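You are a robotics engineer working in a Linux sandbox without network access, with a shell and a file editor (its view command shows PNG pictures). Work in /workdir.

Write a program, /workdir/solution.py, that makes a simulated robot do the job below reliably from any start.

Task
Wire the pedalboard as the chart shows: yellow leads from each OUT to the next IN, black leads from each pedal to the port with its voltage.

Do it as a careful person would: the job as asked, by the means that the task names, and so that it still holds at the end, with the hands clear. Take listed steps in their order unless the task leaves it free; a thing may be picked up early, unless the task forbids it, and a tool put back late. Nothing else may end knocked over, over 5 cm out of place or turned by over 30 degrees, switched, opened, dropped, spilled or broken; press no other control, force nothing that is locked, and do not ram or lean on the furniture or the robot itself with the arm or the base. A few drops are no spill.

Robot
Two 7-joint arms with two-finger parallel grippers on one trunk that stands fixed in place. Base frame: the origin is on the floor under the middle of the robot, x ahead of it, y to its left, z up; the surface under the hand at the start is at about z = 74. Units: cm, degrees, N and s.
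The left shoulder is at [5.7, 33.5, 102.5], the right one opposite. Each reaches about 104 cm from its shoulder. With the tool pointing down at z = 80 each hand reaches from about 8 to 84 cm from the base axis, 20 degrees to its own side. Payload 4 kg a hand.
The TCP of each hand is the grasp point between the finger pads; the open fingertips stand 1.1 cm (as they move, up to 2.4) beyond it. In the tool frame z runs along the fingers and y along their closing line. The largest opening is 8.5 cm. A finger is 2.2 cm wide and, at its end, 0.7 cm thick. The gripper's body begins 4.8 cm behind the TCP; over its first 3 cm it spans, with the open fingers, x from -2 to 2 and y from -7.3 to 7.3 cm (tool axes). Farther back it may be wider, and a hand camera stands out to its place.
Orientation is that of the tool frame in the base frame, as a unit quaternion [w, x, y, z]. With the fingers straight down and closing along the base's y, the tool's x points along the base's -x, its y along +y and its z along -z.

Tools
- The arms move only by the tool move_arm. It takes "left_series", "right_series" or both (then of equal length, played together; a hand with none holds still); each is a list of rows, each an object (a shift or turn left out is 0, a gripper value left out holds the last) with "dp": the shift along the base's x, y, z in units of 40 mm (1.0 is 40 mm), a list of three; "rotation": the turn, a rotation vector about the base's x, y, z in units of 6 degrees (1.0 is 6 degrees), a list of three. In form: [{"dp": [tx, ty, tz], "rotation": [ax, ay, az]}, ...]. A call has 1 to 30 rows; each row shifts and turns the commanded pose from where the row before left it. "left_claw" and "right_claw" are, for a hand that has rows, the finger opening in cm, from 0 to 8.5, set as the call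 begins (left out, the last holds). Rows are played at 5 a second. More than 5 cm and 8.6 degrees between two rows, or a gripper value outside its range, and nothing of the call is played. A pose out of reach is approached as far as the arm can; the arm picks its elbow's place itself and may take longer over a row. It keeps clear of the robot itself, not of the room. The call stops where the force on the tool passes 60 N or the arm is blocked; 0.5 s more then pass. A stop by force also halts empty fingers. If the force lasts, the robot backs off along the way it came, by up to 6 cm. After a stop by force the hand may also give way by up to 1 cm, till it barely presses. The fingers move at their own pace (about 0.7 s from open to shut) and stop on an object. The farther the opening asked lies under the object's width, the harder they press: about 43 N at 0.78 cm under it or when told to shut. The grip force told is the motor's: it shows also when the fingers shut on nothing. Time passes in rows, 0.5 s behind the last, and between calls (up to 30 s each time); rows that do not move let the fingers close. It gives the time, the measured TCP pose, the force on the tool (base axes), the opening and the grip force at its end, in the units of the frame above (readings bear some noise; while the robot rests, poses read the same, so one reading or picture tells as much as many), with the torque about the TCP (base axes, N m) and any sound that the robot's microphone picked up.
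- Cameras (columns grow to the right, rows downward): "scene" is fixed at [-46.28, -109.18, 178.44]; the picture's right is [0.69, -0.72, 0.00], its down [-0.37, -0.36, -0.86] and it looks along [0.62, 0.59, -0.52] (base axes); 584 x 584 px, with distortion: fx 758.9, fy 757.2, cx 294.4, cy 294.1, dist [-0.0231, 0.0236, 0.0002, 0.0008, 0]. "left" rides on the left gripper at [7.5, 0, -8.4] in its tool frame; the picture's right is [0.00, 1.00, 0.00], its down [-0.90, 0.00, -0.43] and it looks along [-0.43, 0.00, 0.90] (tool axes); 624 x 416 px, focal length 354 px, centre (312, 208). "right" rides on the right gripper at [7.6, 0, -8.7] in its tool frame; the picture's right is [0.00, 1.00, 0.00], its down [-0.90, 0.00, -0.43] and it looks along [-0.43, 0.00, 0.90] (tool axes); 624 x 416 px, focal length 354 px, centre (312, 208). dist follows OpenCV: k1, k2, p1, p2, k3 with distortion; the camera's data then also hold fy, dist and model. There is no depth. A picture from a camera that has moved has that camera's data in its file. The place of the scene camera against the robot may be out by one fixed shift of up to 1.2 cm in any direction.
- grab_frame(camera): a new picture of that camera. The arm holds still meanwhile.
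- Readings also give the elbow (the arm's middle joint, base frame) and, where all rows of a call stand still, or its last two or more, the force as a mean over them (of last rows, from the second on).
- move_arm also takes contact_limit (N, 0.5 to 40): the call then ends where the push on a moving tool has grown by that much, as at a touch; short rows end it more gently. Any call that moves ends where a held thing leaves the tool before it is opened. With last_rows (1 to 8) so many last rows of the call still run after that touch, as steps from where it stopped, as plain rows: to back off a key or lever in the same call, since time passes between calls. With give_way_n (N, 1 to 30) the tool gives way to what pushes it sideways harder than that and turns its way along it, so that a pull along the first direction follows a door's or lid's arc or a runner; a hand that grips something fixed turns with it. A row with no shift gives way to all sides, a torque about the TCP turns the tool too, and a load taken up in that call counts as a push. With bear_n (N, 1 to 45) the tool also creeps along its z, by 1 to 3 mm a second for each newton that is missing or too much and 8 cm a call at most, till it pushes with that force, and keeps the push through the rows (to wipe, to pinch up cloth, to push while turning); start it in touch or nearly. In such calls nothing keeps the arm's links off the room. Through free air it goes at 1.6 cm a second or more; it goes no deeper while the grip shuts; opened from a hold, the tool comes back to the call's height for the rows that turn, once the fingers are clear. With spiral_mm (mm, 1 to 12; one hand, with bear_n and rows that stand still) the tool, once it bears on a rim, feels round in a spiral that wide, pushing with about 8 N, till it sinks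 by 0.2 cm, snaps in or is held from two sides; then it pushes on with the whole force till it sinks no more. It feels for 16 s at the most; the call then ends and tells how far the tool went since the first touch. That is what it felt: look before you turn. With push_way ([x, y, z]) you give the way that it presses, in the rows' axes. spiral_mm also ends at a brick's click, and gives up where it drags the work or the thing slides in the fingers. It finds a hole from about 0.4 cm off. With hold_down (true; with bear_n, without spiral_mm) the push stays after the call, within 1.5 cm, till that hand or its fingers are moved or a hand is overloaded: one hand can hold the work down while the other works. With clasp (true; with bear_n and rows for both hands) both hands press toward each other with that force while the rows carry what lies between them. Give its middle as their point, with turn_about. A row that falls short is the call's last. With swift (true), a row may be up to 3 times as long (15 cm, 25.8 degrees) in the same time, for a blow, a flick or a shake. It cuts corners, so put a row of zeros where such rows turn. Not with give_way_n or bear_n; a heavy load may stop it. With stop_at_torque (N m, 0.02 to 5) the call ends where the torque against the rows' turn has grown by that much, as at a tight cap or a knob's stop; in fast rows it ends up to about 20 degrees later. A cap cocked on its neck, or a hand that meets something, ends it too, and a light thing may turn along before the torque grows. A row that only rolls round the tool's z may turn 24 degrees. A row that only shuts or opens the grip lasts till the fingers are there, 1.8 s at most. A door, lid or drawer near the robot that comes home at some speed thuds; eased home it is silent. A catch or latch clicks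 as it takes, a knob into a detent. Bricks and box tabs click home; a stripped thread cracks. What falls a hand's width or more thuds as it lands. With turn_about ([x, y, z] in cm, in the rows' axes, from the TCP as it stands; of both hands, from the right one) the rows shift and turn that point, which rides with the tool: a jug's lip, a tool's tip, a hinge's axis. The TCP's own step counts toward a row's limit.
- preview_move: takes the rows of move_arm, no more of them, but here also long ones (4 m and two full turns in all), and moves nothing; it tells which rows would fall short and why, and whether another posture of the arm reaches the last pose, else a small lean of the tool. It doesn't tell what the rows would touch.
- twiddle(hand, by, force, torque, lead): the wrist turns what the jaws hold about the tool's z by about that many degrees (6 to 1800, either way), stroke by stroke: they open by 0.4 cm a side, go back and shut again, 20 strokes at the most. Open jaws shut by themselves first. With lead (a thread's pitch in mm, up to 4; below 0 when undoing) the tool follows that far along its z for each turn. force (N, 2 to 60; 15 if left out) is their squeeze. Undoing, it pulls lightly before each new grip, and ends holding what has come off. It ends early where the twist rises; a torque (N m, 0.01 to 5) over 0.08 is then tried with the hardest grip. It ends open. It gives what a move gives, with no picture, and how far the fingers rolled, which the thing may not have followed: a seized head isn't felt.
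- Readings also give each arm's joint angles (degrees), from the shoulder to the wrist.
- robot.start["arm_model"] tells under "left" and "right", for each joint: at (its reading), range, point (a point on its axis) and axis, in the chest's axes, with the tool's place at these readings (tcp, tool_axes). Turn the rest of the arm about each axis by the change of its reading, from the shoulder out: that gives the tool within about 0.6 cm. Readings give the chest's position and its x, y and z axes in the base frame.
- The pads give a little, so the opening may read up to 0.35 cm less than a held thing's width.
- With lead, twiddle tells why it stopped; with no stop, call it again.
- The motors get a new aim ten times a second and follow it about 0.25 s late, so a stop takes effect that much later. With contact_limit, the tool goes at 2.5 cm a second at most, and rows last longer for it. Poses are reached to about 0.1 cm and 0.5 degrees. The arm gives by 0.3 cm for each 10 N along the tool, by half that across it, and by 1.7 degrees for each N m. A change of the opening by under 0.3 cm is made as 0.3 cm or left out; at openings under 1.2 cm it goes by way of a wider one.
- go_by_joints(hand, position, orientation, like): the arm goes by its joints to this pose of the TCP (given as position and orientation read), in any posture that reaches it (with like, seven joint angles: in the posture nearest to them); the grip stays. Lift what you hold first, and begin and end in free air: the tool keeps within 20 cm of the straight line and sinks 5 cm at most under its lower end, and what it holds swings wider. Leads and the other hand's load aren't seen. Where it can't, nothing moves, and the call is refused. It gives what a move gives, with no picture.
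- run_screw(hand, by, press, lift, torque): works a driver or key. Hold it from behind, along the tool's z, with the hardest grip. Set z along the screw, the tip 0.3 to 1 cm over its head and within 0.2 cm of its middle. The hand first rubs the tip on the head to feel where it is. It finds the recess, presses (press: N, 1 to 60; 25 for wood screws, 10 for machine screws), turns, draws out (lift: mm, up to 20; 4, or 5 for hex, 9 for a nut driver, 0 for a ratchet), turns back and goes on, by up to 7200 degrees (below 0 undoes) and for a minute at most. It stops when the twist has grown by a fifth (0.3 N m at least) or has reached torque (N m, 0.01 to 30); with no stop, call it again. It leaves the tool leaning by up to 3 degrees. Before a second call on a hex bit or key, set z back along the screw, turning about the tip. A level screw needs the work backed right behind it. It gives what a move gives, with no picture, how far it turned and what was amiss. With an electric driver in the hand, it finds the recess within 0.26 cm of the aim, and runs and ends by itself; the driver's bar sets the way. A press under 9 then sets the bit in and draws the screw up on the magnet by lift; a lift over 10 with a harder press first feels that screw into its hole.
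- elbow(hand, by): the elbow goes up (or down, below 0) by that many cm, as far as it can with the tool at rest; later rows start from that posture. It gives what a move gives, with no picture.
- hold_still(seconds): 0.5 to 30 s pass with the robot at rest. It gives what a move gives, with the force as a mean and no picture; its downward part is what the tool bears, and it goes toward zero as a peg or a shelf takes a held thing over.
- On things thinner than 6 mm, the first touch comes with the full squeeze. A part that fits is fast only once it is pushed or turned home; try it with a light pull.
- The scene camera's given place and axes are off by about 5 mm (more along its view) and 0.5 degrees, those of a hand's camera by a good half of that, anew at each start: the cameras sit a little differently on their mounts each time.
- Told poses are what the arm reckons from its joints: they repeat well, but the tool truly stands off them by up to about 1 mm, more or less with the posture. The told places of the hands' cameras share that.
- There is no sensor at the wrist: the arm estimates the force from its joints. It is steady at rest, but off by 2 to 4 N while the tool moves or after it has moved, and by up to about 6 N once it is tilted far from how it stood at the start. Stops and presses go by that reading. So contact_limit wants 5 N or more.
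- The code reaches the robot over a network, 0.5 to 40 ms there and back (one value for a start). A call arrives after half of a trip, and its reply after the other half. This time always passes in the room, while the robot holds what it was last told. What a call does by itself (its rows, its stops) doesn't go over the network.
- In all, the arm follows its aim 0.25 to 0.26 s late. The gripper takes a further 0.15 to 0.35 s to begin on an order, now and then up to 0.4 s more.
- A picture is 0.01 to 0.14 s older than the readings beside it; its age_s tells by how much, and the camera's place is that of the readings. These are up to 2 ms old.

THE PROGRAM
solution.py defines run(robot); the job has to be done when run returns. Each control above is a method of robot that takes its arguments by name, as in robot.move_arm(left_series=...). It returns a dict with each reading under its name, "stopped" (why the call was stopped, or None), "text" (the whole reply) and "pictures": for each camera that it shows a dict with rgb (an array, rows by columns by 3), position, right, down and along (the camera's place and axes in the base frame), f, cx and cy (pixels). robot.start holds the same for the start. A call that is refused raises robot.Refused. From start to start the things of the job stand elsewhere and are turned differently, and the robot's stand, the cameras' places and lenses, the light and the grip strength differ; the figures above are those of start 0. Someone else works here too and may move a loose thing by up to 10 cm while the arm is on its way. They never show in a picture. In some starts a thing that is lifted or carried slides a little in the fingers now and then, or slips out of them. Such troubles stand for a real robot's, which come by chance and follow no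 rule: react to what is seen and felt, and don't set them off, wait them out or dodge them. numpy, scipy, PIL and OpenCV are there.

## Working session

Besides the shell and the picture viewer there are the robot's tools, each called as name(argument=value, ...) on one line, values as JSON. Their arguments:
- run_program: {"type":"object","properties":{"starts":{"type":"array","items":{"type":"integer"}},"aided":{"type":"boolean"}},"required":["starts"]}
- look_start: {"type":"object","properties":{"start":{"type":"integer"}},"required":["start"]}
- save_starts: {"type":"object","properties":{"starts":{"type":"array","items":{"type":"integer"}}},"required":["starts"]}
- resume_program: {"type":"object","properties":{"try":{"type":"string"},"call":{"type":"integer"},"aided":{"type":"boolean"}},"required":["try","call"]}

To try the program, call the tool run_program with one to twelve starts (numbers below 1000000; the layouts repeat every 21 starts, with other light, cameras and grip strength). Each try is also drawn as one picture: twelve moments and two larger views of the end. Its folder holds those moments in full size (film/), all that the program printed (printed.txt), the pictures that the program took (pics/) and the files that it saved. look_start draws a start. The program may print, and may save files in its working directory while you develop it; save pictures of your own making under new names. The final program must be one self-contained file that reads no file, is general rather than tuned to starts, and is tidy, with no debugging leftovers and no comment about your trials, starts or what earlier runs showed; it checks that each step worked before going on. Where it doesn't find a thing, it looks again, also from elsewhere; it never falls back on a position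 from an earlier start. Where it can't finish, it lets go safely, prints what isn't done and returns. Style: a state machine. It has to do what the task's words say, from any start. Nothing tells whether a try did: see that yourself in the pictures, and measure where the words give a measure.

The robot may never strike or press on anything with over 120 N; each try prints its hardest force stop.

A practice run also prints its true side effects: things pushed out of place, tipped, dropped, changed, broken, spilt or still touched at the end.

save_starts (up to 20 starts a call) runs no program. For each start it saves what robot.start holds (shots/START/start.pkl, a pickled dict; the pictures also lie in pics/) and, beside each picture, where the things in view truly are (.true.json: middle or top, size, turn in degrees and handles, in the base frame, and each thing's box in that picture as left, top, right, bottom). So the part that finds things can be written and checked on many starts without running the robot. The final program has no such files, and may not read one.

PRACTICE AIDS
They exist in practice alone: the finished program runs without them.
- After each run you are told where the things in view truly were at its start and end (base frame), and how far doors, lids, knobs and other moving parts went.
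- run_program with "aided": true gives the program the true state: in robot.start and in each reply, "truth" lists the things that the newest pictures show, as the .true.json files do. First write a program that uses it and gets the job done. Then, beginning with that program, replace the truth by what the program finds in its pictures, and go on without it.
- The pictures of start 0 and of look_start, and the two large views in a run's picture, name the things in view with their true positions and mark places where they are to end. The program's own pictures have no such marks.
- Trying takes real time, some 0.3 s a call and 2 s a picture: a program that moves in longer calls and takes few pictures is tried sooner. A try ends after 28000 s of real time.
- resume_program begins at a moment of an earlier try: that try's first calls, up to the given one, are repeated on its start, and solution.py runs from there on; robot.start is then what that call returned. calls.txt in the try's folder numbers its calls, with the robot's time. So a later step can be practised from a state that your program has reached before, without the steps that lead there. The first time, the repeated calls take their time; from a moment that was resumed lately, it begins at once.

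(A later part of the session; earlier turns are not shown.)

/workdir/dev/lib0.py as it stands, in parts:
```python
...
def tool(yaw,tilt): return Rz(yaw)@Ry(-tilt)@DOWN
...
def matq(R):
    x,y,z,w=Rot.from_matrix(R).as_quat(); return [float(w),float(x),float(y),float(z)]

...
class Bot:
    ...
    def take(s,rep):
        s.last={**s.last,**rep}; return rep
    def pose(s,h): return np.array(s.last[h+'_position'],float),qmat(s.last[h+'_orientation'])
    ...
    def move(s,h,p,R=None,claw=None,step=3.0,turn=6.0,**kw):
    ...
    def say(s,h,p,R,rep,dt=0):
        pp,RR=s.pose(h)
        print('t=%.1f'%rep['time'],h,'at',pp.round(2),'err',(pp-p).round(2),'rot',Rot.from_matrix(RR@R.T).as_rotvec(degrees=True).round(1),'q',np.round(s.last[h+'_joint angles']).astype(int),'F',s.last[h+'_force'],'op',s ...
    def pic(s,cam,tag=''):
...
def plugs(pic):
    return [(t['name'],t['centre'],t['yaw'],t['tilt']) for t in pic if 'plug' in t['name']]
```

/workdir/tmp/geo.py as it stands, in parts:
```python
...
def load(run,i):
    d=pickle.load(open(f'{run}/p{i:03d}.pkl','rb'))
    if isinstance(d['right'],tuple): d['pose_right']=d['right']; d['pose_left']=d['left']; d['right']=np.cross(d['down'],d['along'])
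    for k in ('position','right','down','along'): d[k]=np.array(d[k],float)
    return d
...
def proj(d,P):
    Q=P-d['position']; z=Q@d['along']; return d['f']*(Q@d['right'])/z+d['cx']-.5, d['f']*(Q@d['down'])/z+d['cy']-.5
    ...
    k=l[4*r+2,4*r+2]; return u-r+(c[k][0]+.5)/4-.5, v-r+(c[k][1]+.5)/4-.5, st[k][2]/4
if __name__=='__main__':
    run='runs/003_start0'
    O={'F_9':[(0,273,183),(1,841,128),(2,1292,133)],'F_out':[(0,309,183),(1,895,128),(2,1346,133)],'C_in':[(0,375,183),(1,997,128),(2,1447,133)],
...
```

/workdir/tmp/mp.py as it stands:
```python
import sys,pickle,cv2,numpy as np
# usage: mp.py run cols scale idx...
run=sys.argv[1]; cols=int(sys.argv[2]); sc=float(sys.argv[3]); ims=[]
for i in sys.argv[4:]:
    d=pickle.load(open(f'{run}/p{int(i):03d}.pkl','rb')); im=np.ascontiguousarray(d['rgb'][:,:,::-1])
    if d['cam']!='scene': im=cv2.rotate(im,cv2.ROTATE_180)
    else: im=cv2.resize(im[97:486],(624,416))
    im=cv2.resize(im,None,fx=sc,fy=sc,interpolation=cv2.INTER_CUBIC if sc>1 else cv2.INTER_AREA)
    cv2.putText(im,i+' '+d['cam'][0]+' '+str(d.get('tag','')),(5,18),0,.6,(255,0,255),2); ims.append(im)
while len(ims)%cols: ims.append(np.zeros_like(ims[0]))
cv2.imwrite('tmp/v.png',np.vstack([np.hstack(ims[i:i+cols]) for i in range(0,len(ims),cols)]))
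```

```bash
cd /workdir; tail -3 runs/004_start0/calls.txt; cat > dev/e3.py <<'E'
def run(robot):
    b=Bot(robot)
    R=tool(0,20); p=np.array([65.07,14.56,80.14])
    b.move('left',p+[-3,0,1.5],R); b.pic('left','pre')
    b.move('left',p+[-2,0,0],R); b.pic('left','pre2'); b.pic('scene')
    b.move('left',p+[-.4,0,0],R); b.pic('left','pre3')
    for k in range(-1,18):
        rep=b.move('left',p+[k*.2,0,0],R)
        if 'sound' in rep['text'] or 'click' in rep['text']: print(rep['text'])
        if k in(3,10): b.pic('left','in')
        if rep['stopped'] or rep['left_force'][0]<-40: break
    d=b.pic('left','home')
    print([t for t in plugs(b.take(robot.grab_frame(camera='scene'))['truth'])])
    p1=b.pose('left')[0]
    b.move('left',p1+[-.3,0,0],R)
    b.move('left',p1,R)
    b.move('left',p1,R,claw=2.2)
    b.move('left',p1+[-1,0,4],R); b.pic('left','off')
    b.move('left',[52,20,100],tool(0,0),claw=8.5); b.pic('left','top'); b.pic('scene')
E
cat dev/lib0.py dev/e3.py > solution.py
```

```text
50 88.2 s move_arm
51 88.2 s grab_frame
52 88.2 s grab_frame
```

resume_program(try="004_start0", call=52, aided=true)

```text
start 0: the program ran to its end; ended at 113 s after 38 calls; force stops 0; side effects: none; picture: runs/005_start0/film.png
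truly, at the start (base frame, cm): patch lead middle [53.7, 21.0, 74.4]; patch plug middle [55.0, 38.3, 74.7], turned -4.0 degrees; patch plug middle [52.5, 3.7, 74.7], turned -4.0 degrees; patch lead middle [68.0, 26.3, 74.4]; patch plug middle [68.9, 43.6, 74.7], turned -3.0 degrees; patch plug middle [67.1, 8.9, 74.7], turned -3.0 degrees; patch lead middle [63.7, 23.3, 74.4]; patch plug middle [64.8, 40.6, 74.7], turned -4.0 degrees; patch plug middle [62.6, 6.0, 74.7], turned -4.0 degrees; power lead middle [67.6, -20.1, 74.3]; power plug middle [66.8, -1.7, 74.5], turned 0.0 degrees; power plug middle [65.9, -38.2, 74.6], turned -19.0 degrees; power lead middle [68.5, -35.3, 74.3]; power plug middle [68.8, -16.8, 74.6], turned 1.0 degrees; power plug middle [68.2, -53.9, 74.5], turned -1.0 degrees; power lead middle [62.8, -23.7, 74.3]
truly, at the end (base frame, cm): patch lead middle [53.7, 21.0, 74.4]; patch plug middle [55.0, 38.3, 74.7], turned -4.0 degrees; patch plug middle [52.5, 3.7, 74.7], turned -4.0 degrees; patch lead middle [68.0, 26.3, 74.4]; patch plug middle [68.9, 43.6, 74.7], turned -3.0 degrees; patch plug middle [67.1, 8.9, 74.7], turned -3.0 degrees; patch lead middle [59.7, 23.8, 75.7]; patch plug middle [62.4, 39.1, 74.7], turned -31.0 degrees; patch plug middle [70.2, 14.5, 78.1], turned 89.0 degrees; power lead middle [67.6, -20.1, 74.3]; power plug middle [66.8, -1.7, 74.5], turned 0.0 degrees; power plug middle [65.9, -38.2, 74.6], turned -19.0 degrees; power lead middle [68.5, -35.3, 74.3]; power plug middle [68.8, -16.8, 74.6], turned 1.0 degrees; power plug middle [68.2, -53.9, 74.5], turned -1.0 degrees; power lead middle [62.8, -23.7, 74.3]
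 [-0.16 -0.03 -0.02] rot [ 0.   0.2 -0.1] q [-11  66 -64  84 -98 -61 -71] F [-10.5, -2.4, 0.8] op 1.41 42.3 stop None wall 1.3 []
t=103.5 left at [67.26 14.5  80.13] err [-0.21 -0.06 -0.01] rot [-0.   0.4  0.1] q [-10  66 -64  84 -99 -61 -71] F [-13.4, -3.1, 1.3] op 1.41 42.6 stop None wall 1.2 []
t=104.2 left at [67.78 14.5  80.11] err [ 0.11 -0.06 -0.03] rot [-0.  -0.   0.2] q [-10  66 -64  83 -98 -61 -71] F [-12.9, -4.7, -0.8] op 1.41 42.8 stop None wall 1.3 []
t=104.9 left at [67.83 14.53 80.13] err [-0.04 -0.03 -0.01] rot [-0.3  0.1 -0.2] q [-11  66 -64  83 -98 -61 -70] F [-13.5, -4.5, 0.5] op 1.41 42.5 stop None wall 1.9 []
t=105.6 left at [68.07 14.53 80.14] err [ 0.   -0.03  0.  ] rot [-0.1 -0.  -0.1] q [-10  67 -64  83 -98 -61 -70] F [-14.0, -4.7, -1.3] op 1.41 42.8 stop None wall 1.3 []
t=106.3 left at [68.27 14.51 80.13] err [ 0.   -0.05 -0.01] rot [ 0.1 -0.2 -0.1] q [-10  67 -64  82 -98 -61 -70] F [-12.3, -5.0, -0.1] op 1.41 42.4 stop None wall 1.4 []
t=107.0 left at [68.28 14.52 80.14] err [-0.19 -0.04  0.  ] rot [ 0.  -0.  -0.2] q [-10  67 -64  82 -99 -61 -69] F [-16.1, -5.3, 0.2] op 1.41 42.4 stop None wall 1.0 []
pic 6 left home wall 0.9
[('patch plug', [52.5, 3.7, 74.7], -4.0, 90), ('patch plug', [67.1, 8.9, 74.7], -3.0, 90), ('patch plug', [70.2, 14.5, 78.1], 90.0, 91), ('power plug', [66.8, -1.7, 74.5], 0.0, 90), ('power plug', [65.9, -38.2, 74.6], -19.0, 88), ('power plug', [68.8, -16.8, 74.6], 1.0, 88), ('power plug', [68.2, -53.9, 74.5], -1.0, 90), ('power plug', [61.8, -5.1, 74.6], 3.0, 90), ('power plug', [63.7, -42.2, 74.6], 3.0, 90)]
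t=107.7 left at [68.28 14.52 80.15] err [0.3  0.   0.01] rot [-0.2  0.1  0.1] q [-10  67 -64  82 -99 -61 -70] F [-9.6, -7.1, -1.4] op 1.41 43.1 stop None wall 1.1 []
t=108.4 left at [68.28 14.52 80.15] err [0.   0.   0.01] rot [0.1 0.1 0. ] q [-10  67 -64  82 -99 -61 -70] F [-10.4, -6.9, -1.5] op 1.41 42.4 stop None wall 1.2 []
t=110.0 left at [68.79 14.99 80.35] err [0.51 0.47 0.21] rot [ 0.1 -0.7  0.5] q [-10  66 -63  82 -98 -61 -70] F [-1.2, -3.7, -1.6] op 2.25 0.2 stop None wall 2.6 []
t=111.0 left at [67.19 14.55 84.17] err [-0.09  0.03  0.03] rot [-0.1 -0.4  0.1] q [ -11   62  -65   84 -102  -63  -69] F [-1.0, -3.1, -0.2] op 2.25 0.0 stop None wall 1.3 []
pic 7 left off wall 0.9
t=113.1 left at [52.03 19.92 99.99] err [ 0.03 -0.08 -0.01] rot [ 0.2  0.1 -0.3] q [ -22   49  -82   81 -132  -90  -55] F [0.7, -2.0, -0.1] op 8.52 0.1 stop None wall 1.9 []
pic 8 left top wall 1.4
pic 9 scene  wall 0.9
```

```bash
cd /workdir; grep -v '^pic' runs/005_start0/printed.txt | sed -E 's/q \[[^]]*\]//; s/stop None.*//' | cut -c1-170 | head -24; python3 tmp/mp.py runs/005_start0 3 1 1 3 4 6 7 8
```

```text
t=92.2 left at [62.18 14.5  81.61] err [ 0.11 -0.06 -0.03] rot [0.3 0.1 0.3]  F [1.2, -3.2, -1.4] op 1.41 42.6 
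t=92.9 left at [63.02 14.57 80.02] err [-0.05  0.01 -0.12] rot [-0.1 -0.3 -0.2]  F [-2.2, -2.7, 0.3] op 1.41 43.1 
t=93.7 left at [64.64 14.53 80.15] err [-0.03 -0.03  0.01] rot [0.1 0.4 0.4]  F [-1.0, -2.1, -1.1] op 1.41 42.7 
t=94.4 left at [64.92 14.6  80.17] err [0.05 0.04 0.03] rot [-0.4 -0.  -0.3]  F [-3.2, -3.1, -1.2] op 1.41 42.6 
t=95.1 left at [65.01 14.6  80.15] err [-0.06  0.04  0.01] rot [-0.  -0.3  0.2]  F [-3.3, -1.6, -1.3] op 1.41 43.4 
t=95.8 left at [65.29 14.48 80.14] err [ 0.02 -0.08  0.  ] rot [ 0.4 -0.  -0.3]  F [-1.9, -2.2, -0.5] op 1.41 43.1 
t=96.5 left at [65.51 14.59 80.1 ] err [ 0.04  0.03 -0.04] rot [-0.4 -0.   0.2]  F [-1.9, -3.6, 0.8] op 1.41 42.9 
t=97.2 left at [65.69 14.53 80.16] err [ 0.02 -0.03  0.02] rot [0.2 0.1 0. ]  F [-1.7, -2.0, 0.2] op 1.41 42.7 
t=97.9 left at [65.77 14.54 80.15] err [-0.1  -0.02  0.01] rot [ 0.2  0.1 -0.1]  F [-2.3, -4.5, -0.4] op 1.41 42.8 
t=98.6 left at [66.12 14.58 80.14] err [0.05 0.02 0.  ] rot [-0.4 -0.2 -0.2]  F [-1.1, -4.9, -0.2] op 1.41 42.8 
t=99.3 left at [66.24 14.54 80.16] err [-0.03 -0.02  0.02] rot [-0.   0.1  0.1]  F [-2.4, -4.1, 0.9] op 1.41 42.8 
t=100.0 left at [66.34 14.53 80.2 ] err [-0.13 -0.03  0.06] rot [-0.   0.3  0.1]  F [-4.1, -5.1, 0.8] op 1.41 42.6 
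t=100.7 left at [66.5  14.54 80.06] err [-0.17 -0.02 -0.08] rot [ 0.2  0.3 -0.1]  F [-9.4, -3.9, 1.8] op 1.41 43.3 
t=101.4 left at [66.98 14.54 80.06] err [ 0.11 -0.02 -0.08] rot [ 0.1 -0.1 -0.1]  F [-6.5, -2.9, -1.5] op 1.41 42.5 
t=102.1 left at [67.   14.54 80.09] err [-0.07 -0.02 -0.05] rot [ 0.  -0.  -0.1]  F [-7.0, -2.8, -2.3] op 1.41 42.4 
t=102.8 left at [67.11 14.53 80.12] err [-0.16 -0.03 -0.02] rot [ 0.   0.2 -0.1]  F [-10.5, -2.4, 0.8] op 1.41 42.3 
t=103.5 left at [67.26 14.5  80.13] err [-0.21 -0.06 -0.01] rot [-0.   0.4  0.1]  F [-13.4, -3.1, 1.3] op 1.41 42.6 
t=104.2 left at [67.78 14.5  80.11] err [ 0.11 -0.06 -0.03] rot [-0.  -0.   0.2]  F [-12.9, -4.7, -0.8] op 1.41 42.8 
t=104.9 left at [67.83 14.53 80.13] err [-0.04 -0.03 -0.01] rot [-0.3  0.1 -0.2]  F [-13.5, -4.5, 0.5] op 1.41 42.5 
t=105.6 left at [68.07 14.53 80.14] err [ 0.   -0.03  0.  ] rot [-0.1 -0.  -0.1]  F [-14.0, -4.7, -1.3] op 1.41 42.8 
t=106.3 left at [68.27 14.51 80.13] err [ 0.   -0.05 -0.01] rot [ 0.1 -0.2 -0.1]  F [-12.3, -5.0, -0.1] op 1.41 42.4 
t=107.0 left at [68.28 14.52 80.14] err [-0.19 -0.04  0.  ] rot [ 0.  -0.  -0.2]  F [-16.1, -5.3, 0.2] op 1.41 42.4 
[('patch plug', [52.5, 3.7, 74.7], -4.0, 90), ('patch plug', [67.1, 8.9, 74.7], -3.0, 90), ('patch plug', [70.2, 14.5, 78.1], 90.0, 91), ('power plug', [66.8, -1.7, 74.5]
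t=107.7 left at [68.28 14.52 80.15] err [0.3  0.   0.01] rot [-0.2  0.1  0.1]  F [-9.6, -7.1, -1.4] op 1.41 43.1 
```

View /workdir/tmp/v.png

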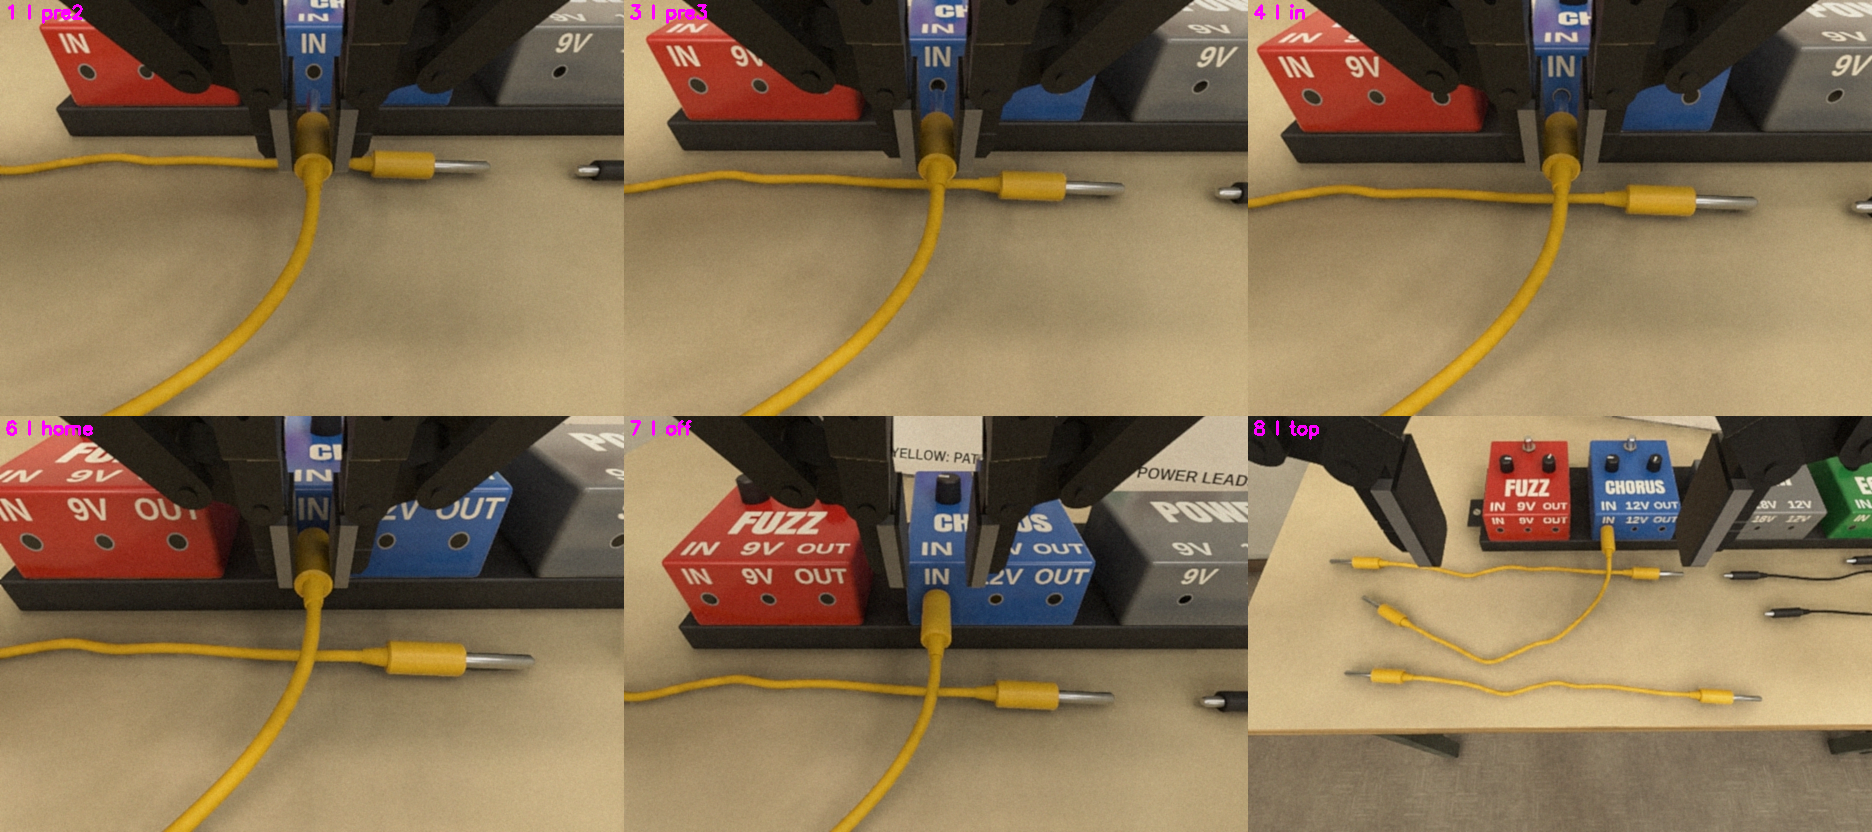

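```bash
cd /workdir; cat >> dev/lib0.py <<'E'
class Bot2(Bot):
    def __init__(s,robot):
        super().__init__(robot); s.cmd={h:s.pose(h) for h in('left','right')}; s.truth={}
    def move(s,h,p,R=None,claw=None,step=3.0,turn=6.0,quiet=False,**kw):
        if R is None: R=s.cmd[h][1]
        rows=s.rows(h,p,R,step,turn,start=s.cmd[h])
        for i in range(0,len(rows),30):
            a={h+'_series':rows[i:i+30],**kw}
            if claw is not None: a[h+'_claw']=claw
            t=time.time()
            rep=s.take(s.r.move_arm(**a))
            if rep['stopped']: break
        s.cmd[h]=s.pose(h) if rep['stopped'] else (np.array(p,float),R)
        pp,RR=s.pose(h)
        if not quiet: print('t=%.1f'%rep['time'],h[0],pp.round(2),'err',(pp-p).round(2),Rot.from_matrix(RR@R.T).as_rotvec(degrees=True).round(1),'F',s.last[h+'_force'],'op',s.last[h+'_opening'],'stop',(rep['stopped'] or '')[:40],[l for l in rep['text'].split('\n') if not l.startswith(('left','right','chest','time','stopped'))])
        return rep
    def home(s,h,p,R):
        rep=s.take(s.r.go_by_joints(hand=h,position=list(p),orientation=matq(R),like=[-41,35,-76,98,-140,-68,-44])); s.say(h,np.array(p),R,rep); s.cmd[h]=(np.array(p,float),R)
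def heading(yaw): return np.array([math.cos(math.radians(yaw)),math.sin(math.radians(yaw)),0])
def tplug(truth,near):
    P=[t for t in truth if 'plug' in t['name']]; t=min(P,key=lambda t:np.linalg.norm(np.array(t['centre'][:2])-near))
    C=np.array([c for l in truth if 'lead' in l['name'] for c in l['corners']]); c=np.array(t['centre'])
    d=c-C[np.linalg.norm(C-c,axis=1).argmin()]; yaw=t['yaw']+90
    if heading(yaw)@d<0: yaw+=180
    print('plug',t['name'],c,yaw,t['tilt'],math.degrees(math.atan2(d[1],d[0])))
    return c,(yaw+180)%360-180,t['size'][2]
def pick(b,h,near,tilt=20,back=1.9):
    c,yaw,L=tplug(b.last['truth'],near)
    front=c+heading(yaw)*(L/2-(3.0 if L>6 else 1.0)); R=tool(yaw,tilt)
    p=front-heading(yaw)*(back+2.15*math.sin(math.radians(tilt))); p[2]=74.0+2.38*math.cos(math.radians(tilt))+1.1*math.sin(math.radians(tilt))
    b.move(h,p+[0,0,12],R,claw=2.6); b.move(h,p+[0,0,5],R); b.pic(h,'hover')
    b.move(h,p+[0,0,.8],R); b.move(h,p+[0,0,-.3],R,step=.25,contact_limit=6)
    p[2]=b.pose(h)[0][2]+.12; b.move(h,p,R); b.move(h,p,R,claw=0); b.pic(h,'shut')
    pp=b.pose(h)[0]; b.move(h,p+[0,0,6],R)
    return np.array([(front-pp)@heading(yaw)+(3.0 if L>6 else 1.0),0,c[2]-pp[2]])
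def survey(b,h,y):
    b.move(h,[56,y,101],tool(0,0),claw=8.5); d=b.pic(h,'top'); b.last['truth']=b.take(b.r.grab_frame(camera='scene'))['truth']+pickle.load(open('p%03d.pkl'%(b.n-1),'rb'))['truth']
def insert(b,h,S,off,depth,tilt=20,err=(0,0,0),push=25):
    R=tool(0,tilt); p=np.array(S)-off
    b.move(h,p+[-4,0,3],R); b.move(h,p+[-2,0,0],R); b.pic(h,'pre')
    p=p+err
    b.move(h,p+[-.5,0,0],R)
    b.move(h,p+[depth+1.5,0,0],R,step=.3,contact_limit=push); print('depth',(b.pose(h)[0]-p).round(2)); b.pic(h,'in')
    print([t for t in plugs(pickle.load(open('p%03d.pkl'%(b.n-1),'rb'))['truth']) if t[1][2]>76])
    return p
def letgo(b,h,w):
    p,R=b.cmd[h]; b.move(h,p,R,claw=w); b.move(h,p+[-1,0,6],R); b.pic(h,'off')
E
cat > dev/e4.py <<'E'
def run(robot):
    b=Bot2(robot)
    b.home('right',[45,-38,103],tool(0,0))
    off=np.array([5.49,0,-2.08])
    for err in ((0,.3,0),(0,0,-.3),(0,0,.2),(0,-.15,0)):
        p=insert(b,'left',[70.6,14.55,78.06],off,3.0,err=err,push=20)
        if err[1]!=-.15: b.move('left',p+[-2,0,0],tool(0,20),step=.5)
    b.move('left',b.cmd['left'][0]+[1,0,0],step=.15,contact_limit=35); print(plugs(b.take(robot.grab_frame(camera='left'))['truth']))
    letgo(b,'left',2.2)
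    survey(b,'left',25)
    off=pick(b,'left',[62,39])
    insert(b,'left',[70.6,20.3,78.06],off,3.0); letgo(b,'left',2.2)
    survey(b,'left',20)
    b.move('left',[45,40,103],tool(0,0))
    survey(b,'right',-15)
    off=pick(b,'right',[62,-5])
    for err in ((0,.25,0),(0,0,-.25),(0,0,.15),(0,0,0)):
        p=insert(b,'right',[70.8,-2.55,78.1],off,1.0,err=err,push=20)
        if any(err): b.move('right',p+[-2,0,0],tool(0,20),step=.5)
    b.move('right',b.cmd['right'][0]+[1,0,0],step=.15,contact_limit=35); print(plugs(b.take(robot.grab_frame(camera='right'))['truth']))
    letgo(b,'right',1.9)
    survey(b,'right',-20)
    off=pick(b,'right',[60,-38])
    insert(b,'right',[70.85,-16.28,78.13],off,1.0); letgo(b,'right',1.9)
    survey(b,'right',-5)
    off=pick(b,'right',[52.5,3.7])
    insert(b,'right',[70.85,-26.6,78.15],off,3.0); b.pic('scene'); letgo(b,'right',2.2)
    survey(b,'right',-12)
E
cat dev/lib0.py dev/e4.py > solution.py
```

```text
(no output)
```

resume_program(try="004_start0", call=52, aided=true)

```text
start 0: the program ran to its end; ended at 258 s after 148 calls; force stops 2, the hardest at 80 N; side effects: none; picture: runs/006_start0/film.png
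truly, at the start (base frame, cm): patch lead middle [53.7, 21.0, 74.4]; patch plug middle [55.0, 38.3, 74.7], turned -4.0 degrees; patch plug middle [52.5, 3.7, 74.7], turned -4.0 degrees; patch lead middle [68.0, 26.3, 74.4]; patch plug middle [68.9, 43.6, 74.7], turned -3.0 degrees; patch plug middle [67.1, 8.9, 74.7], turned -3.0 degrees; patch lead middle [63.7, 23.3, 74.4]; patch plug middle [64.8, 40.6, 74.7], turned -4.0 degrees; patch plug middle [62.6, 6.0, 74.7], turned -4.0 degrees; power lead middle [67.6, -20.1, 74.3]; power plug middle [66.8, -1.7, 74.5], turned 0.0 degrees; power plug middle [65.9, -38.2, 74.6], turned -19.0 degrees; power lead middle [68.5, -35.3, 74.3]; power plug middle [68.8, -16.8, 74.6], turned 1.0 degrees; power plug middle [68.2, -53.9, 74.5], turned -1.0 degrees; power lead middle [62.8, -23.7, 74.3]
truly, at the end (base frame, cm): patch lead middle [54.2, -26.8, 74.0]; patch plug middle [45.3, -26.8, 61.4], turned 67.0 degrees; patch plug middle [70.2, -26.6, 78.1], turned 90.0 degrees; patch lead middle [68.1, 26.2, 74.4]; patch plug middle [69.1, 43.5, 74.7], turned -3.0 degrees; patch plug middle [67.4, 8.8, 74.7], turned -3.0 degrees; patch lead middle [58.6, 15.9, 75.8]; patch plug middle [69.7, 20.3, 78.1], turned -90.0 degrees; patch plug middle [66.3, 11.8, 75.1], turned 114.0 degrees; power lead middle [67.6, -20.1, 74.3]; power plug middle [66.8, -1.7, 74.5], turned 0.0 degrees; power plug middle [65.9, -38.2, 74.6], turned -19.0 degrees; power lead middle [68.5, -35.3, 74.3]; power plug middle [68.8, -16.8, 74.6], turned 1.0 degrees; power plug middle [68.2, -53.9, 74.5], turned -1.0 degrees; power lead middle [62.8, -23.7, 74.3]
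g patch plug [52.5  3.7 74.7] 266.0 90 -95.19442890773476
t=235.9 r [52.62  5.75 88.48] err [-0.03 -0.03 -0.13] [-0.1  0.9 -0. ] F [-0.3, -0.7, 0.1] op 2.61 stop  ['stops so far: 2, the hardest at 80 N']
t=237.0 r [52.63  5.72 81.51] err [-0.02 -0.06 -0.1 ] [-0.3  0.9  0.1] F [-1.0, -0.6, 0.2] op 2.61 stop  ['stops so far: 2, the hardest at 80 N']
pic 35 right hover wall 0.8
t=237.9 r [52.55  5.78 77.26] err [-0.1  -0.   -0.15] [-0.3  0.9  0.1] F [-0.8, 0.3, -1.1] op 2.61 stop  ['stops so far: 2, the hardest at 80 N']
t=239.6 r [52.64  5.79 76.67] err [-0.01  0.01  0.36] [-0.1  0.9  0.1] F [-0.6, -0.6, 0.3] op 2.55 stop stopped in row 5 (right hand): the force ['stops so far: 2, the hardest at 80 N']
t=240.3 r [52.62  5.78 76.76] err [-0.03 -0.   -0.03] [-0.2  0.1  0.1] F [-0.1, 0.0, -0.9] op 2.61 stop  ['stops so far: 2, the hardest at 80 N']
t=241.6 r [52.62  5.78 76.77] err [-0.03 -0.   -0.02] [-0.2  0.1  0.1] F [0.0, -0.1, -0.8] op 1.41 stop  ['stops so far: 2, the hardest at 80 N']
pic 36 right shut wall 0.8
t=242.5 r [52.65  5.73 82.74] err [ 0.   -0.05 -0.05] [-0.   0.3  0.1] F [-1.6, 0.8, -0.7] op 1.41 stop  ['stops so far: 2, the hardest at 80 N']
t=246.2 r [ 61.28 -26.53  83.27] err [0.06 0.07 0.05] [ 0.1 -0.1  0.1] F [2.0, 0.0, 0.7] op 1.41 stop  ['stops so far: 2, the hardest at 80 N']
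t=247.9 r [ 63.24 -26.58  80.36] err [0.02 0.02 0.14] [ 0.1 -0.3 -0.1] F [-1.0, 0.4, 0.5] op 1.41 stop  ['stops so far: 2, the hardest at 80 N']
pic 37 right pre wall 0.7
t=248.6 r [ 64.69 -26.56  80.31] err [-0.03  0.04  0.09] [ 0.  -0.1 -0.1] F [-0.4, -1.3, 2.1] op 1.41 stop  ['stops so far: 2, the hardest at 80 N']
t=252.7 r [ 68.2  -26.64  80.09] err [-1.52 -0.04 -0.13] [-0.1  0.8 -0.1] F [-2.8, -1.7, -1.4] op 1.35 stop stopped in row 17 (right hand): the forc ['heard: snap', 'stops so far: 2, the hardest at 80 N']
depth [ 2.98 -0.04 -0.13]
pic 38 right in wall 0.8
[('patch plug', [70.2, -26.6, 78.1], 90.0, 91), ('patch plug', [69.7, 20.3, 78.1], -90.0, 91)]
pic 39 scene  wall 0.9
t=253.8 r [ 68.22 -26.5   80.3 ] err [0.02 0.14 0.21] [ 0.3 -1.1  0.2] F [2.4, -0.2, -0.2] op 2.25 stop  ['stops so far: 2, the hardest at 80 N']
t=255.0 r [ 67.29 -26.54  86.31] err [0.09 0.1  0.22] [ 0.3 -1.1  0.2] F [0.2, 0.3, -1.7] op 2.25 stop  ['stops so far: 2, the hardest at 80 N']
pic 40 right off wall 0.8
t=257.9 r [ 56.12 -11.94 101.13] err [0.12 0.06 0.13] [ 0.3 -1.   0.1] F [0.3, 0.1, 2.5] op 8.52 stop  ['stops so far: 2, the hardest at 80 N']
pic 41 right top wall 0.7
```

```bash
cd /workdir; grep -v '^pic' runs/006_start0/printed.txt | sed -E "s/'stops so far[^']*'//; s/stopped in row/ROW/; s/\((left|right) hand\)//; s/patch plug/Y/g; s/power plug/B/g; s/ +/ /g; s/\[\]//" | cut -c1-190 | grep -E "ROW|depth|^\[|heard|plug|stop [a-zA-Z]|Y " | head -80; python3 tmp/mp.py runs/006_start0 4 .75 8 9 10 11 12 13 14 15 16 17 18 19 28 29 30 31 32 33 34 38 39 41
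```

```text
t=98.0 right at [ 45. -37.94 102.96] err [ 0. 0.06 -0.04] rot [-0.2 -0.1 -0.3] q [ -57 33 -80 94 -147 -82 -27] F [0.9, -0.2, -0.4] op 8.52 0.0 stop None wall 0.0 
t=105.4 l [65.41 14.77 79.47] err [-4.2 -0.08 -0.67] [0.2 1.6 0.2] F [-0.4, -3.3, 1.0] op 1.41 stop ROW 8 : the force 
depth [ 0.3 -0.08 -0.67]
[('Y', [67.3, 14.8, 77.5], 90.0, 97)]
t=112.1 l [66.2 14.54 79.77] err [-3.41 -0.01 -0.07] [-0.2 0.7 -0. ] F [-2.4, -2.0, -0.3] op 1.41 stop ROW 11 : the force 
depth [ 1.09 -0.01 -0.07]
[('Y', [68.1, 14.5, 77.8], 90.0, 97)]
t=118.7 l [65.51 14.45 79.88] err [-4.1 -0.1 -0.46] [ 0.3 0.9 -0.2] F [-2.0, -3.9, 0.9] op 1.41 stop ROW 8 : the force 
depth [ 0.4 -0.1 -0.46]
[('Y', [67.3, 14.5, 78.0], 90.0, 103)]
t=125.3 l [66.06 14.29 79.29] err [-3.55 -0.11 -0.85] [ 0.2 1.7 -0.2] F [-0.1, -4.3, 4.1] op 1.23 stop ROW 11 : the force 
depth [ 0.95 -0.11 -0.85]
[('Y', [67.9, 14.3, 77.2], 90.0, 130)]
[('Y', [52.5, 3.7, 74.7], -4.0, 90), ('Y', [67.1, 8.9, 74.7], -3.0, 90), ('Y', [68.2, 14.3, 77.0], 90.0, 134), ('B', [66.8, -1.7, 74.5], 0.0, 90), ('B', [65.9, -38.2, 74.6], -19.0, 88), ('B'
plug Y [62.1 38.8 74.7] 53.0 90 52.43140797117245
t=139.3 l [60.77 37.13 76.6 ] err [-0.08 -0. 0.29] [ 0.2 0.1 -0.1] F [-1.6, -2.1, 1.6] op 2.55 stop ROW 5 : the force 
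t=149.8 l [67.53 20.26 80.05] err [-1.9 -0.04 -0.03] [-0.1 0.7 0.3] F [4.4, -4.5, -1.8] op 1.35 stop ROW 15 : the force 
depth [ 2.6 -0.04 -0.03]
[('Y', [69.7, 20.3, 78.1], -90.0, 91)]
plug B [66.8 -1.7 74.5] 90.0 90 90.0
t=166.5 r [66.94 -2.89 78.62] err [ 0.14 -0.05 2.31] [-0.2 -2.4 -0.8] F [-0.8, 0.1, 3.3] op 2.55 stop ROW 3 : the force 
depth [ 1.78 0.13 -0.07]
[('Y', [69.7, 20.3, 78.1], -90.0, 91)]
depth [ 1.78 0.14 -0.05]
[('Y', [69.7, 20.3, 78.1], -90.0, 91)]
depth [2.41 0.17 0.04]
[('Y', [69.7, 20.3, 78.1], -90.0, 91)]
depth [2.31 0.21 0.14]
[('Y', [69.7, 20.3, 78.1], -90.0, 91)]
[('Y', [55.0, 38.3, 74.7], -5.0, 90), ('Y', [52.5, 3.7, 74.7], -4.0, 90), ('Y', [69.1, 43.5, 74.7], -3.0, 90), ('Y', [67.4, 8.8, 74.7], -3.0, 90), ('Y', [69.7, 20.3, 78.1], -90.0, 91), ('Y',
plug B [ 65.9 -38.2 74.6] 251.0 88 -109.9831065218999
t=213.8 r [ 65.82 -36.85 84.97] err [-0.45 0.28 3.36] [ 0.2 -7.3 0.3] F [-11.1, 0.6, 3.1] op 2.49 stop ROW 3 : the force 
t=214.9 r [ 66.84 -37.15 86.38] err [ 0.57 -0.02 8.97] [-0.6 -8. -0.1] F [-2.4, -0.6, 4.2] op 2.55 stop ROW 3 : the force 
t=216.2 r [ 66.8 -37.15 86.45] err [ 0.53 -0.02 10.14] [-0.7 -7.1 -0.2] F [-1.1, -0.5, 1.9] op 2.55 stop ROW 4 : the force 
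depth [ 2.44 0.07 -0.21]
[('Y', [69.7, 20.3, 78.1], -90.0, 91)]
plug Y [52.5 3.7 74.7] 266.0 90 -95.19442890773476
t=239.6 r [52.64 5.79 76.67] err [-0.01 0.01 0.36] [-0.1 0.9 0.1] F [-0.6, -0.6, 0.3] op 2.55 stop ROW 5 : the force 
t=252.7 r [ 68.2 -26.64 80.09] err [-1.52 -0.04 -0.13] [-0.1 0.8 -0.1] F [-2.8, -1.7, -1.4] op 1.35 stop ROW 17 : the forc ['heard: snap', ]
depth [ 2.98 -0.04 -0.13]
[('Y', [70.2, -26.6, 78.1], 90.0, 91), ('Y', [69.7, 20.3, 78.1], -90.0, 91)]
```

View /workdir/tmp/v.png

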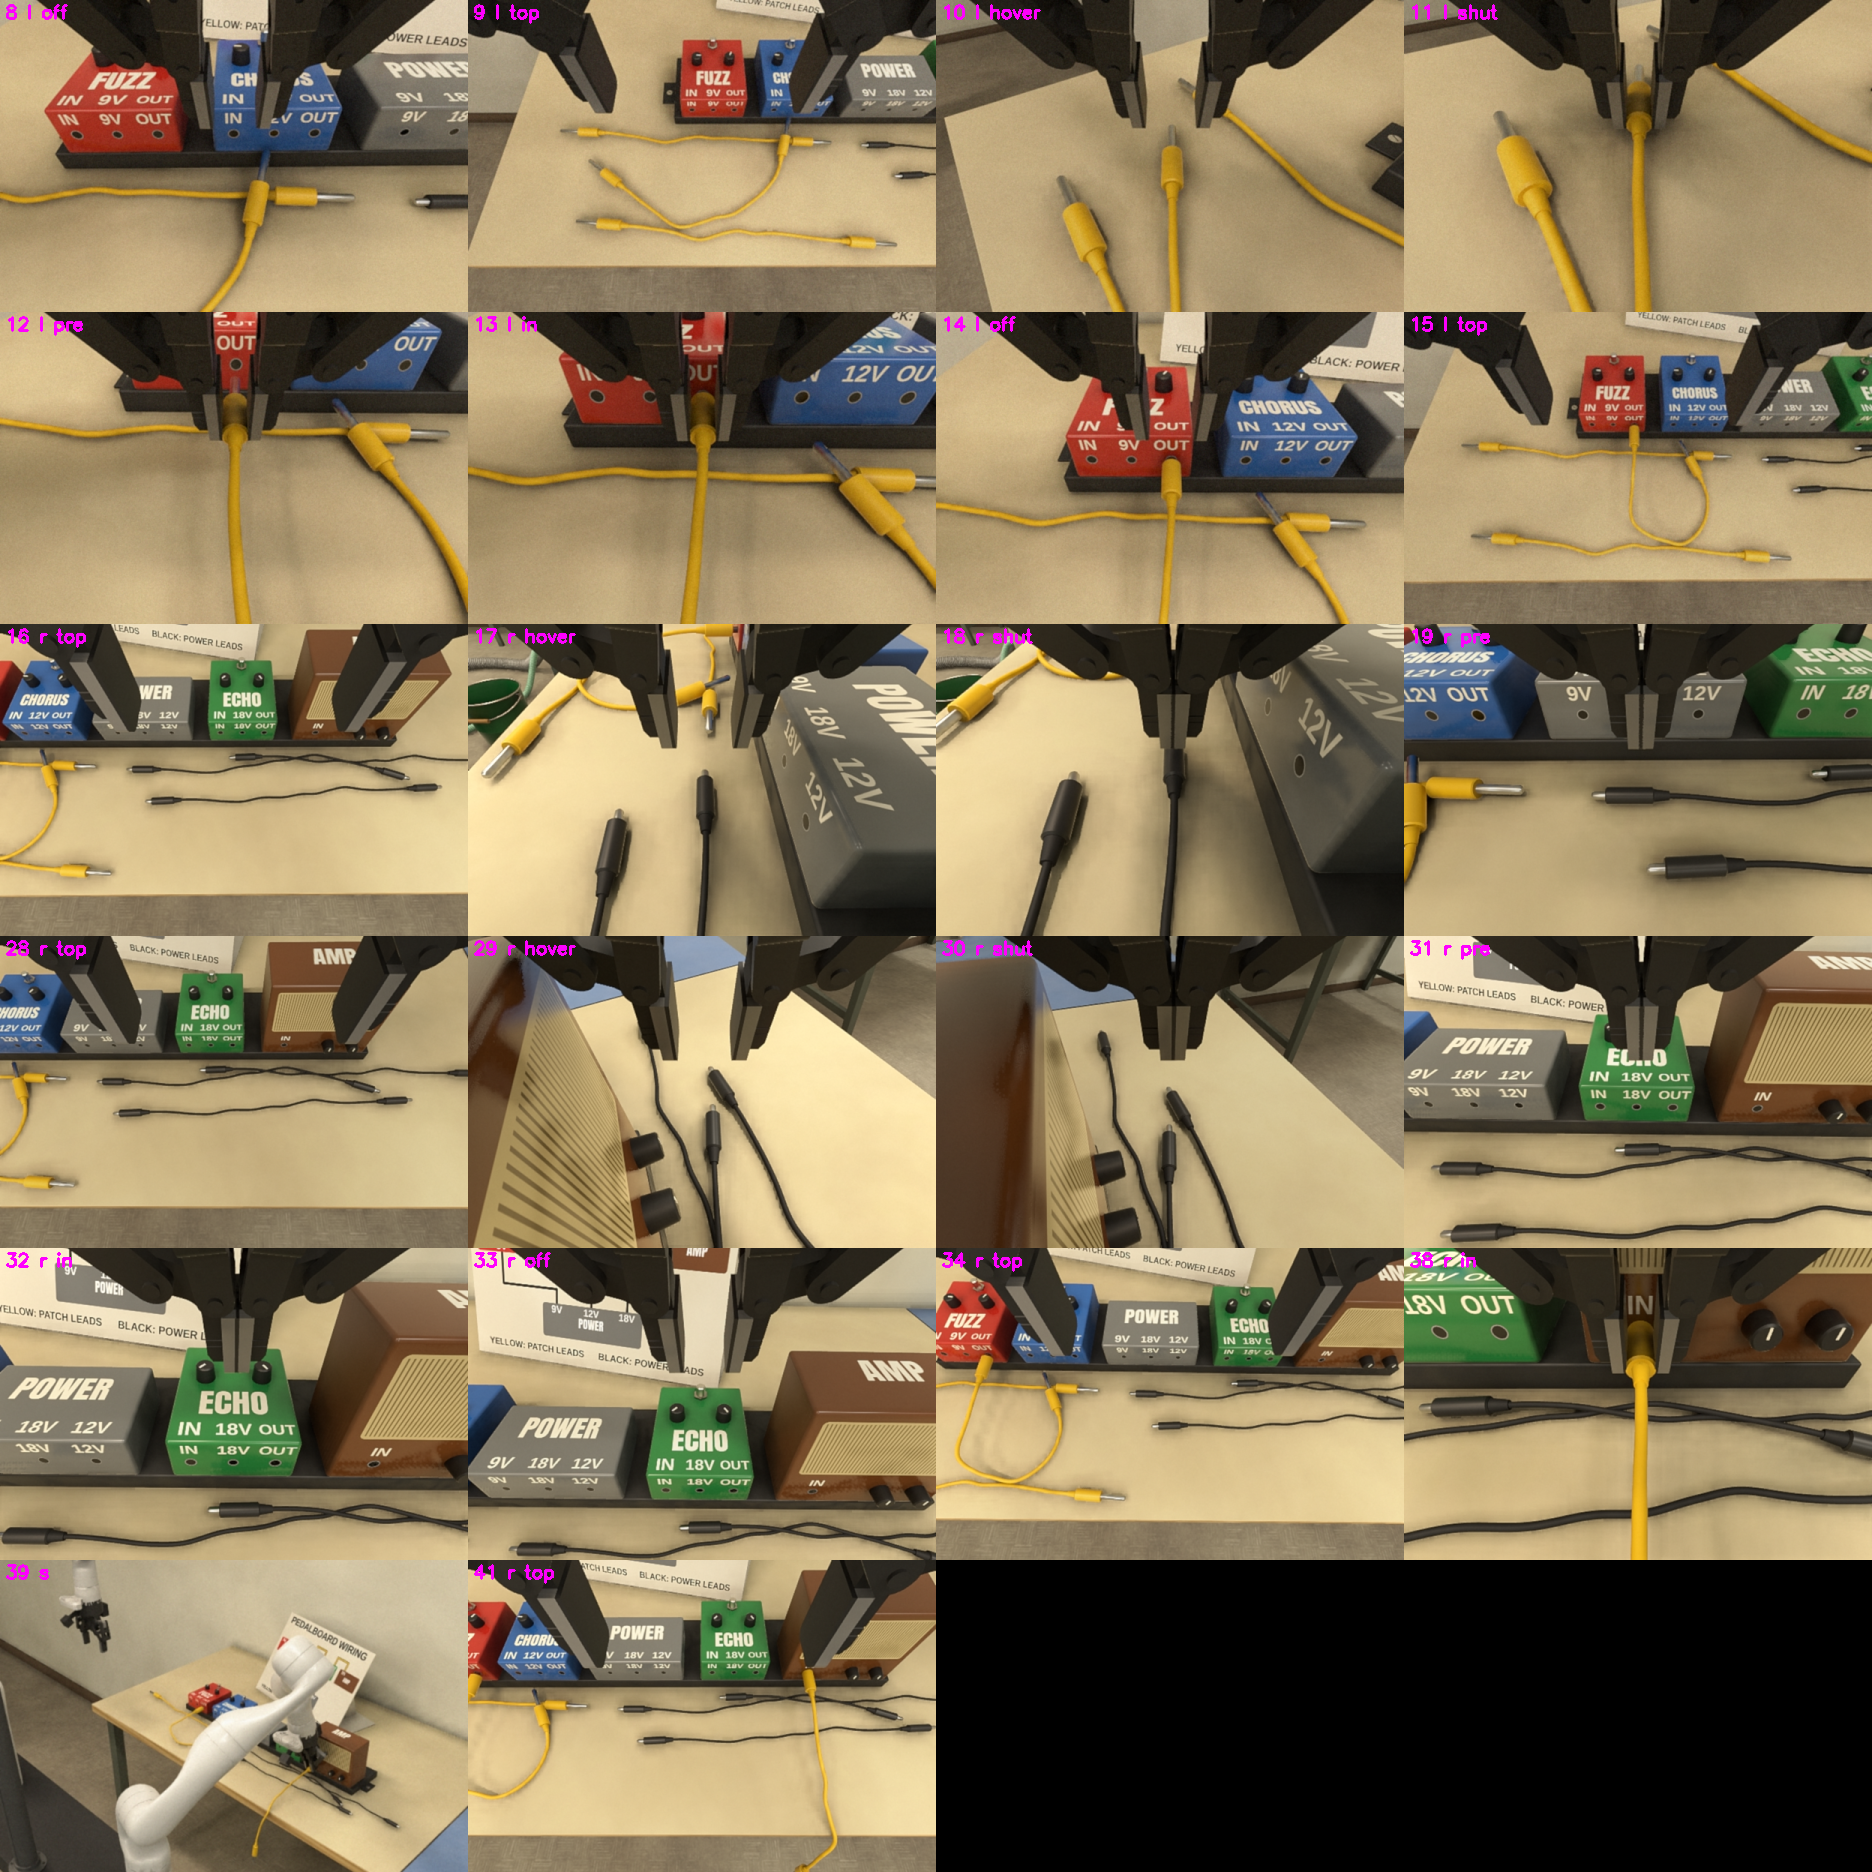

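```bash
cd /workdir; cat > tmp/pan.py <<'E'
import sys; sys.path.insert(0,'tmp')
from geo import *
from scipy.spatial.transform import Rotation as Rot
CAL={'left':[0.067,-0.165,-1.002,0.188,-0.063,-0.398],'right':[0.064,-0.051,0.674,-0.005,0.068,0.064]}
def cal(d):
    c=np.array(CAL[d['cam']]); A=np.array([d['right'],d['down'],d['along']]); d=dict(d); d['position']=d['position']+A.T@c[:3]
    d['right'],d['down'],d['along']=Rot.from_rotvec(np.radians(c[3:])).as_matrix()@A; return d
def warp(d,o,a,b,na,nb):
    Q=np.array(o)+np.arange(na)[None,:,None]*np.array(a)+np.arange(nb)[:,None,None]*np.array(b); u,v=proj(d,Q)
    return cv2.remap(d['rgb'][:,:,::-1].copy(),u.astype(np.float32),v.astype(np.float32),cv2.INTER_CUBIC)
if __name__=='__main__':
    out=[]
    for run,i,x,y0 in (('runs/004_start0',2,70.56,33),('runs/004_start0',8,70.86,0),('runs/003_start0',4,70.86,-4)):
        d=cal(load(run,i)); im=warp(d,[x,y0,92],[0,-.025,0],[0,0,-.025],1600,760)
        if i==2: im=im[360:]
        z0=92-(9 if i==2 else 0)
        for z in range(74,z0): cv2.line(im,(0,(z0-z)*40),(15,(z0-z)*40),(255,0,255)); cv2.putText(im,str(z),(18,(z0-z)*40+4),0,.4,(255,0,255))
        for y in range(y0-39,y0): cv2.line(im,((y0-y)*40,0),((y0-y)*40,10),(255,0,255)); cv2.putText(im,str(y),((y0-y)*40-10,22),0,.4,(255,0,255))
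        if i!=8: out.append(im)
    d=cal(load('runs/003_start0',5)); 
    im=warp(d,[68.5,13,74.6],[0,-.0125,0],[-.0125,0,0],1600,640); out.append(im)
    cv2.imwrite('tmp/v.png',np.vstack(out))
E
python3 tmp/pan.py
cat > dev/e5.py <<'E'
def pick2(b,h,c,yaw,L,tilt,ahead=.35):
    c=np.array(c); front=c+heading(yaw)*(L/2-(3.0 if L>6 else 1.0)); R=tool(yaw,tilt); t=math.radians(tilt)
    p=front-heading(yaw)*(ahead+2.38*math.sin(t)+1.1*math.cos(t)); p[2]=74.0+2.38*math.cos(t)+1.1*math.sin(t)
    b.move(h,p+[0,0,12],R,claw=2.4); b.move(h,p+[0,0,5],R); b.pic(h,'hover')
    b.move(h,p+[0,0,.6],R); b.move(h,p+[0,0,-.3],R,step=.15,contact_limit=6)
    p[2]=b.pose(h)[0][2]+.08; b.move(h,p,R); b.move(h,p,R,claw=0); b.pic(h,'shut')
    pp=b.pose(h)[0]; b.move(h,p+[0,0,6],R)
    return np.array([(front-pp)@heading(yaw)+(3.0 if L>6 else 1.0),0,c[2]-pp[2]])
def spiral(b,h,S,off,tilt,err,force,w=4):
    R=tool(0,tilt); p=np.array(S)-off
    b.move(h,p+[-2,0,0],R,quiet=True); b.pic(h,'pre')
    p=p+err
    b.move(h,p+[-.3,0,0],R)
    rep=b.take(b.r.move_arm(**{h+'_series':[{}]*3},bear_n=force,spiral_mm=w,push_way=[1,0,0]))
    print('ERR',err,'t',rep['time'],'depth',(b.pose(h)[0]-p+err).round(2),b.last[h+'_force'],rep['stopped'],[l for l in rep['text'].split('\n') if not l.startswith(('left_','right_','chest','time','stopped'))],[k for k in rep if not k.startswith(('left_','right_','chest'))]); b.pic(h,'in')
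    print([t for t in plugs(pickle.load(open('p%03d.pkl'%(b.n-1),'rb'))['truth']) if t[1][2]>76])
    b.cmd[h]=b.pose(h)
    return p-err
def run(robot):
    b=Bot2(robot)
    b.home('left',[45,38,103],tool(0,0)); b.home('right',[45,-38,103],tool(0,0))
    b.move('right',[55,-20,95],tool(0,12))
    off=pick2(b,'right',[61.8,-5.1,74.55],93,5.0,12)
    b.move('right',[62,-3,84],tool(93,12)); b.move('right',[62,-3,84],tool(0,12))
    for err in ((0,0,0),(0,.15,0),(0,0,-.15),(0,0,.2),(0,-.3,0)):
        p=spiral(b,'right',[70.75,-2.55,78.1],off,12,np.array(err),20)
        if err[1]!=-.3: b.move('right',b.cmd['right'][0]+[-2.5,0,0],step=.3)
    letgo(b,'right',1.9)
    b.move('right',[45,-38,103],tool(0,0))
    b.move('left',[55,20,95],tool(0,12))
    off=pick2(b,'left',[62.6,6,74.7],-94,7.1,12)
    b.move('left',[61,14,84],tool(0,12))
    for err in ((0,0,0),(0,.15,0),(0,0,-.15),(0,0,.2),(0,-.3,0)):
        p=spiral(b,'left',[70.65,14.53,78.06],off,12,np.array(err),25)
        if err[1]!=-.3: b.move('left',b.cmd['left'][0]+[-4.5,0,0],step=.3)
    letgo(b,'left',2.2)
    survey(b,'left',10)
E
cat dev/lib0.py dev/e5.py > solution.py
```

```text
(no output)
```

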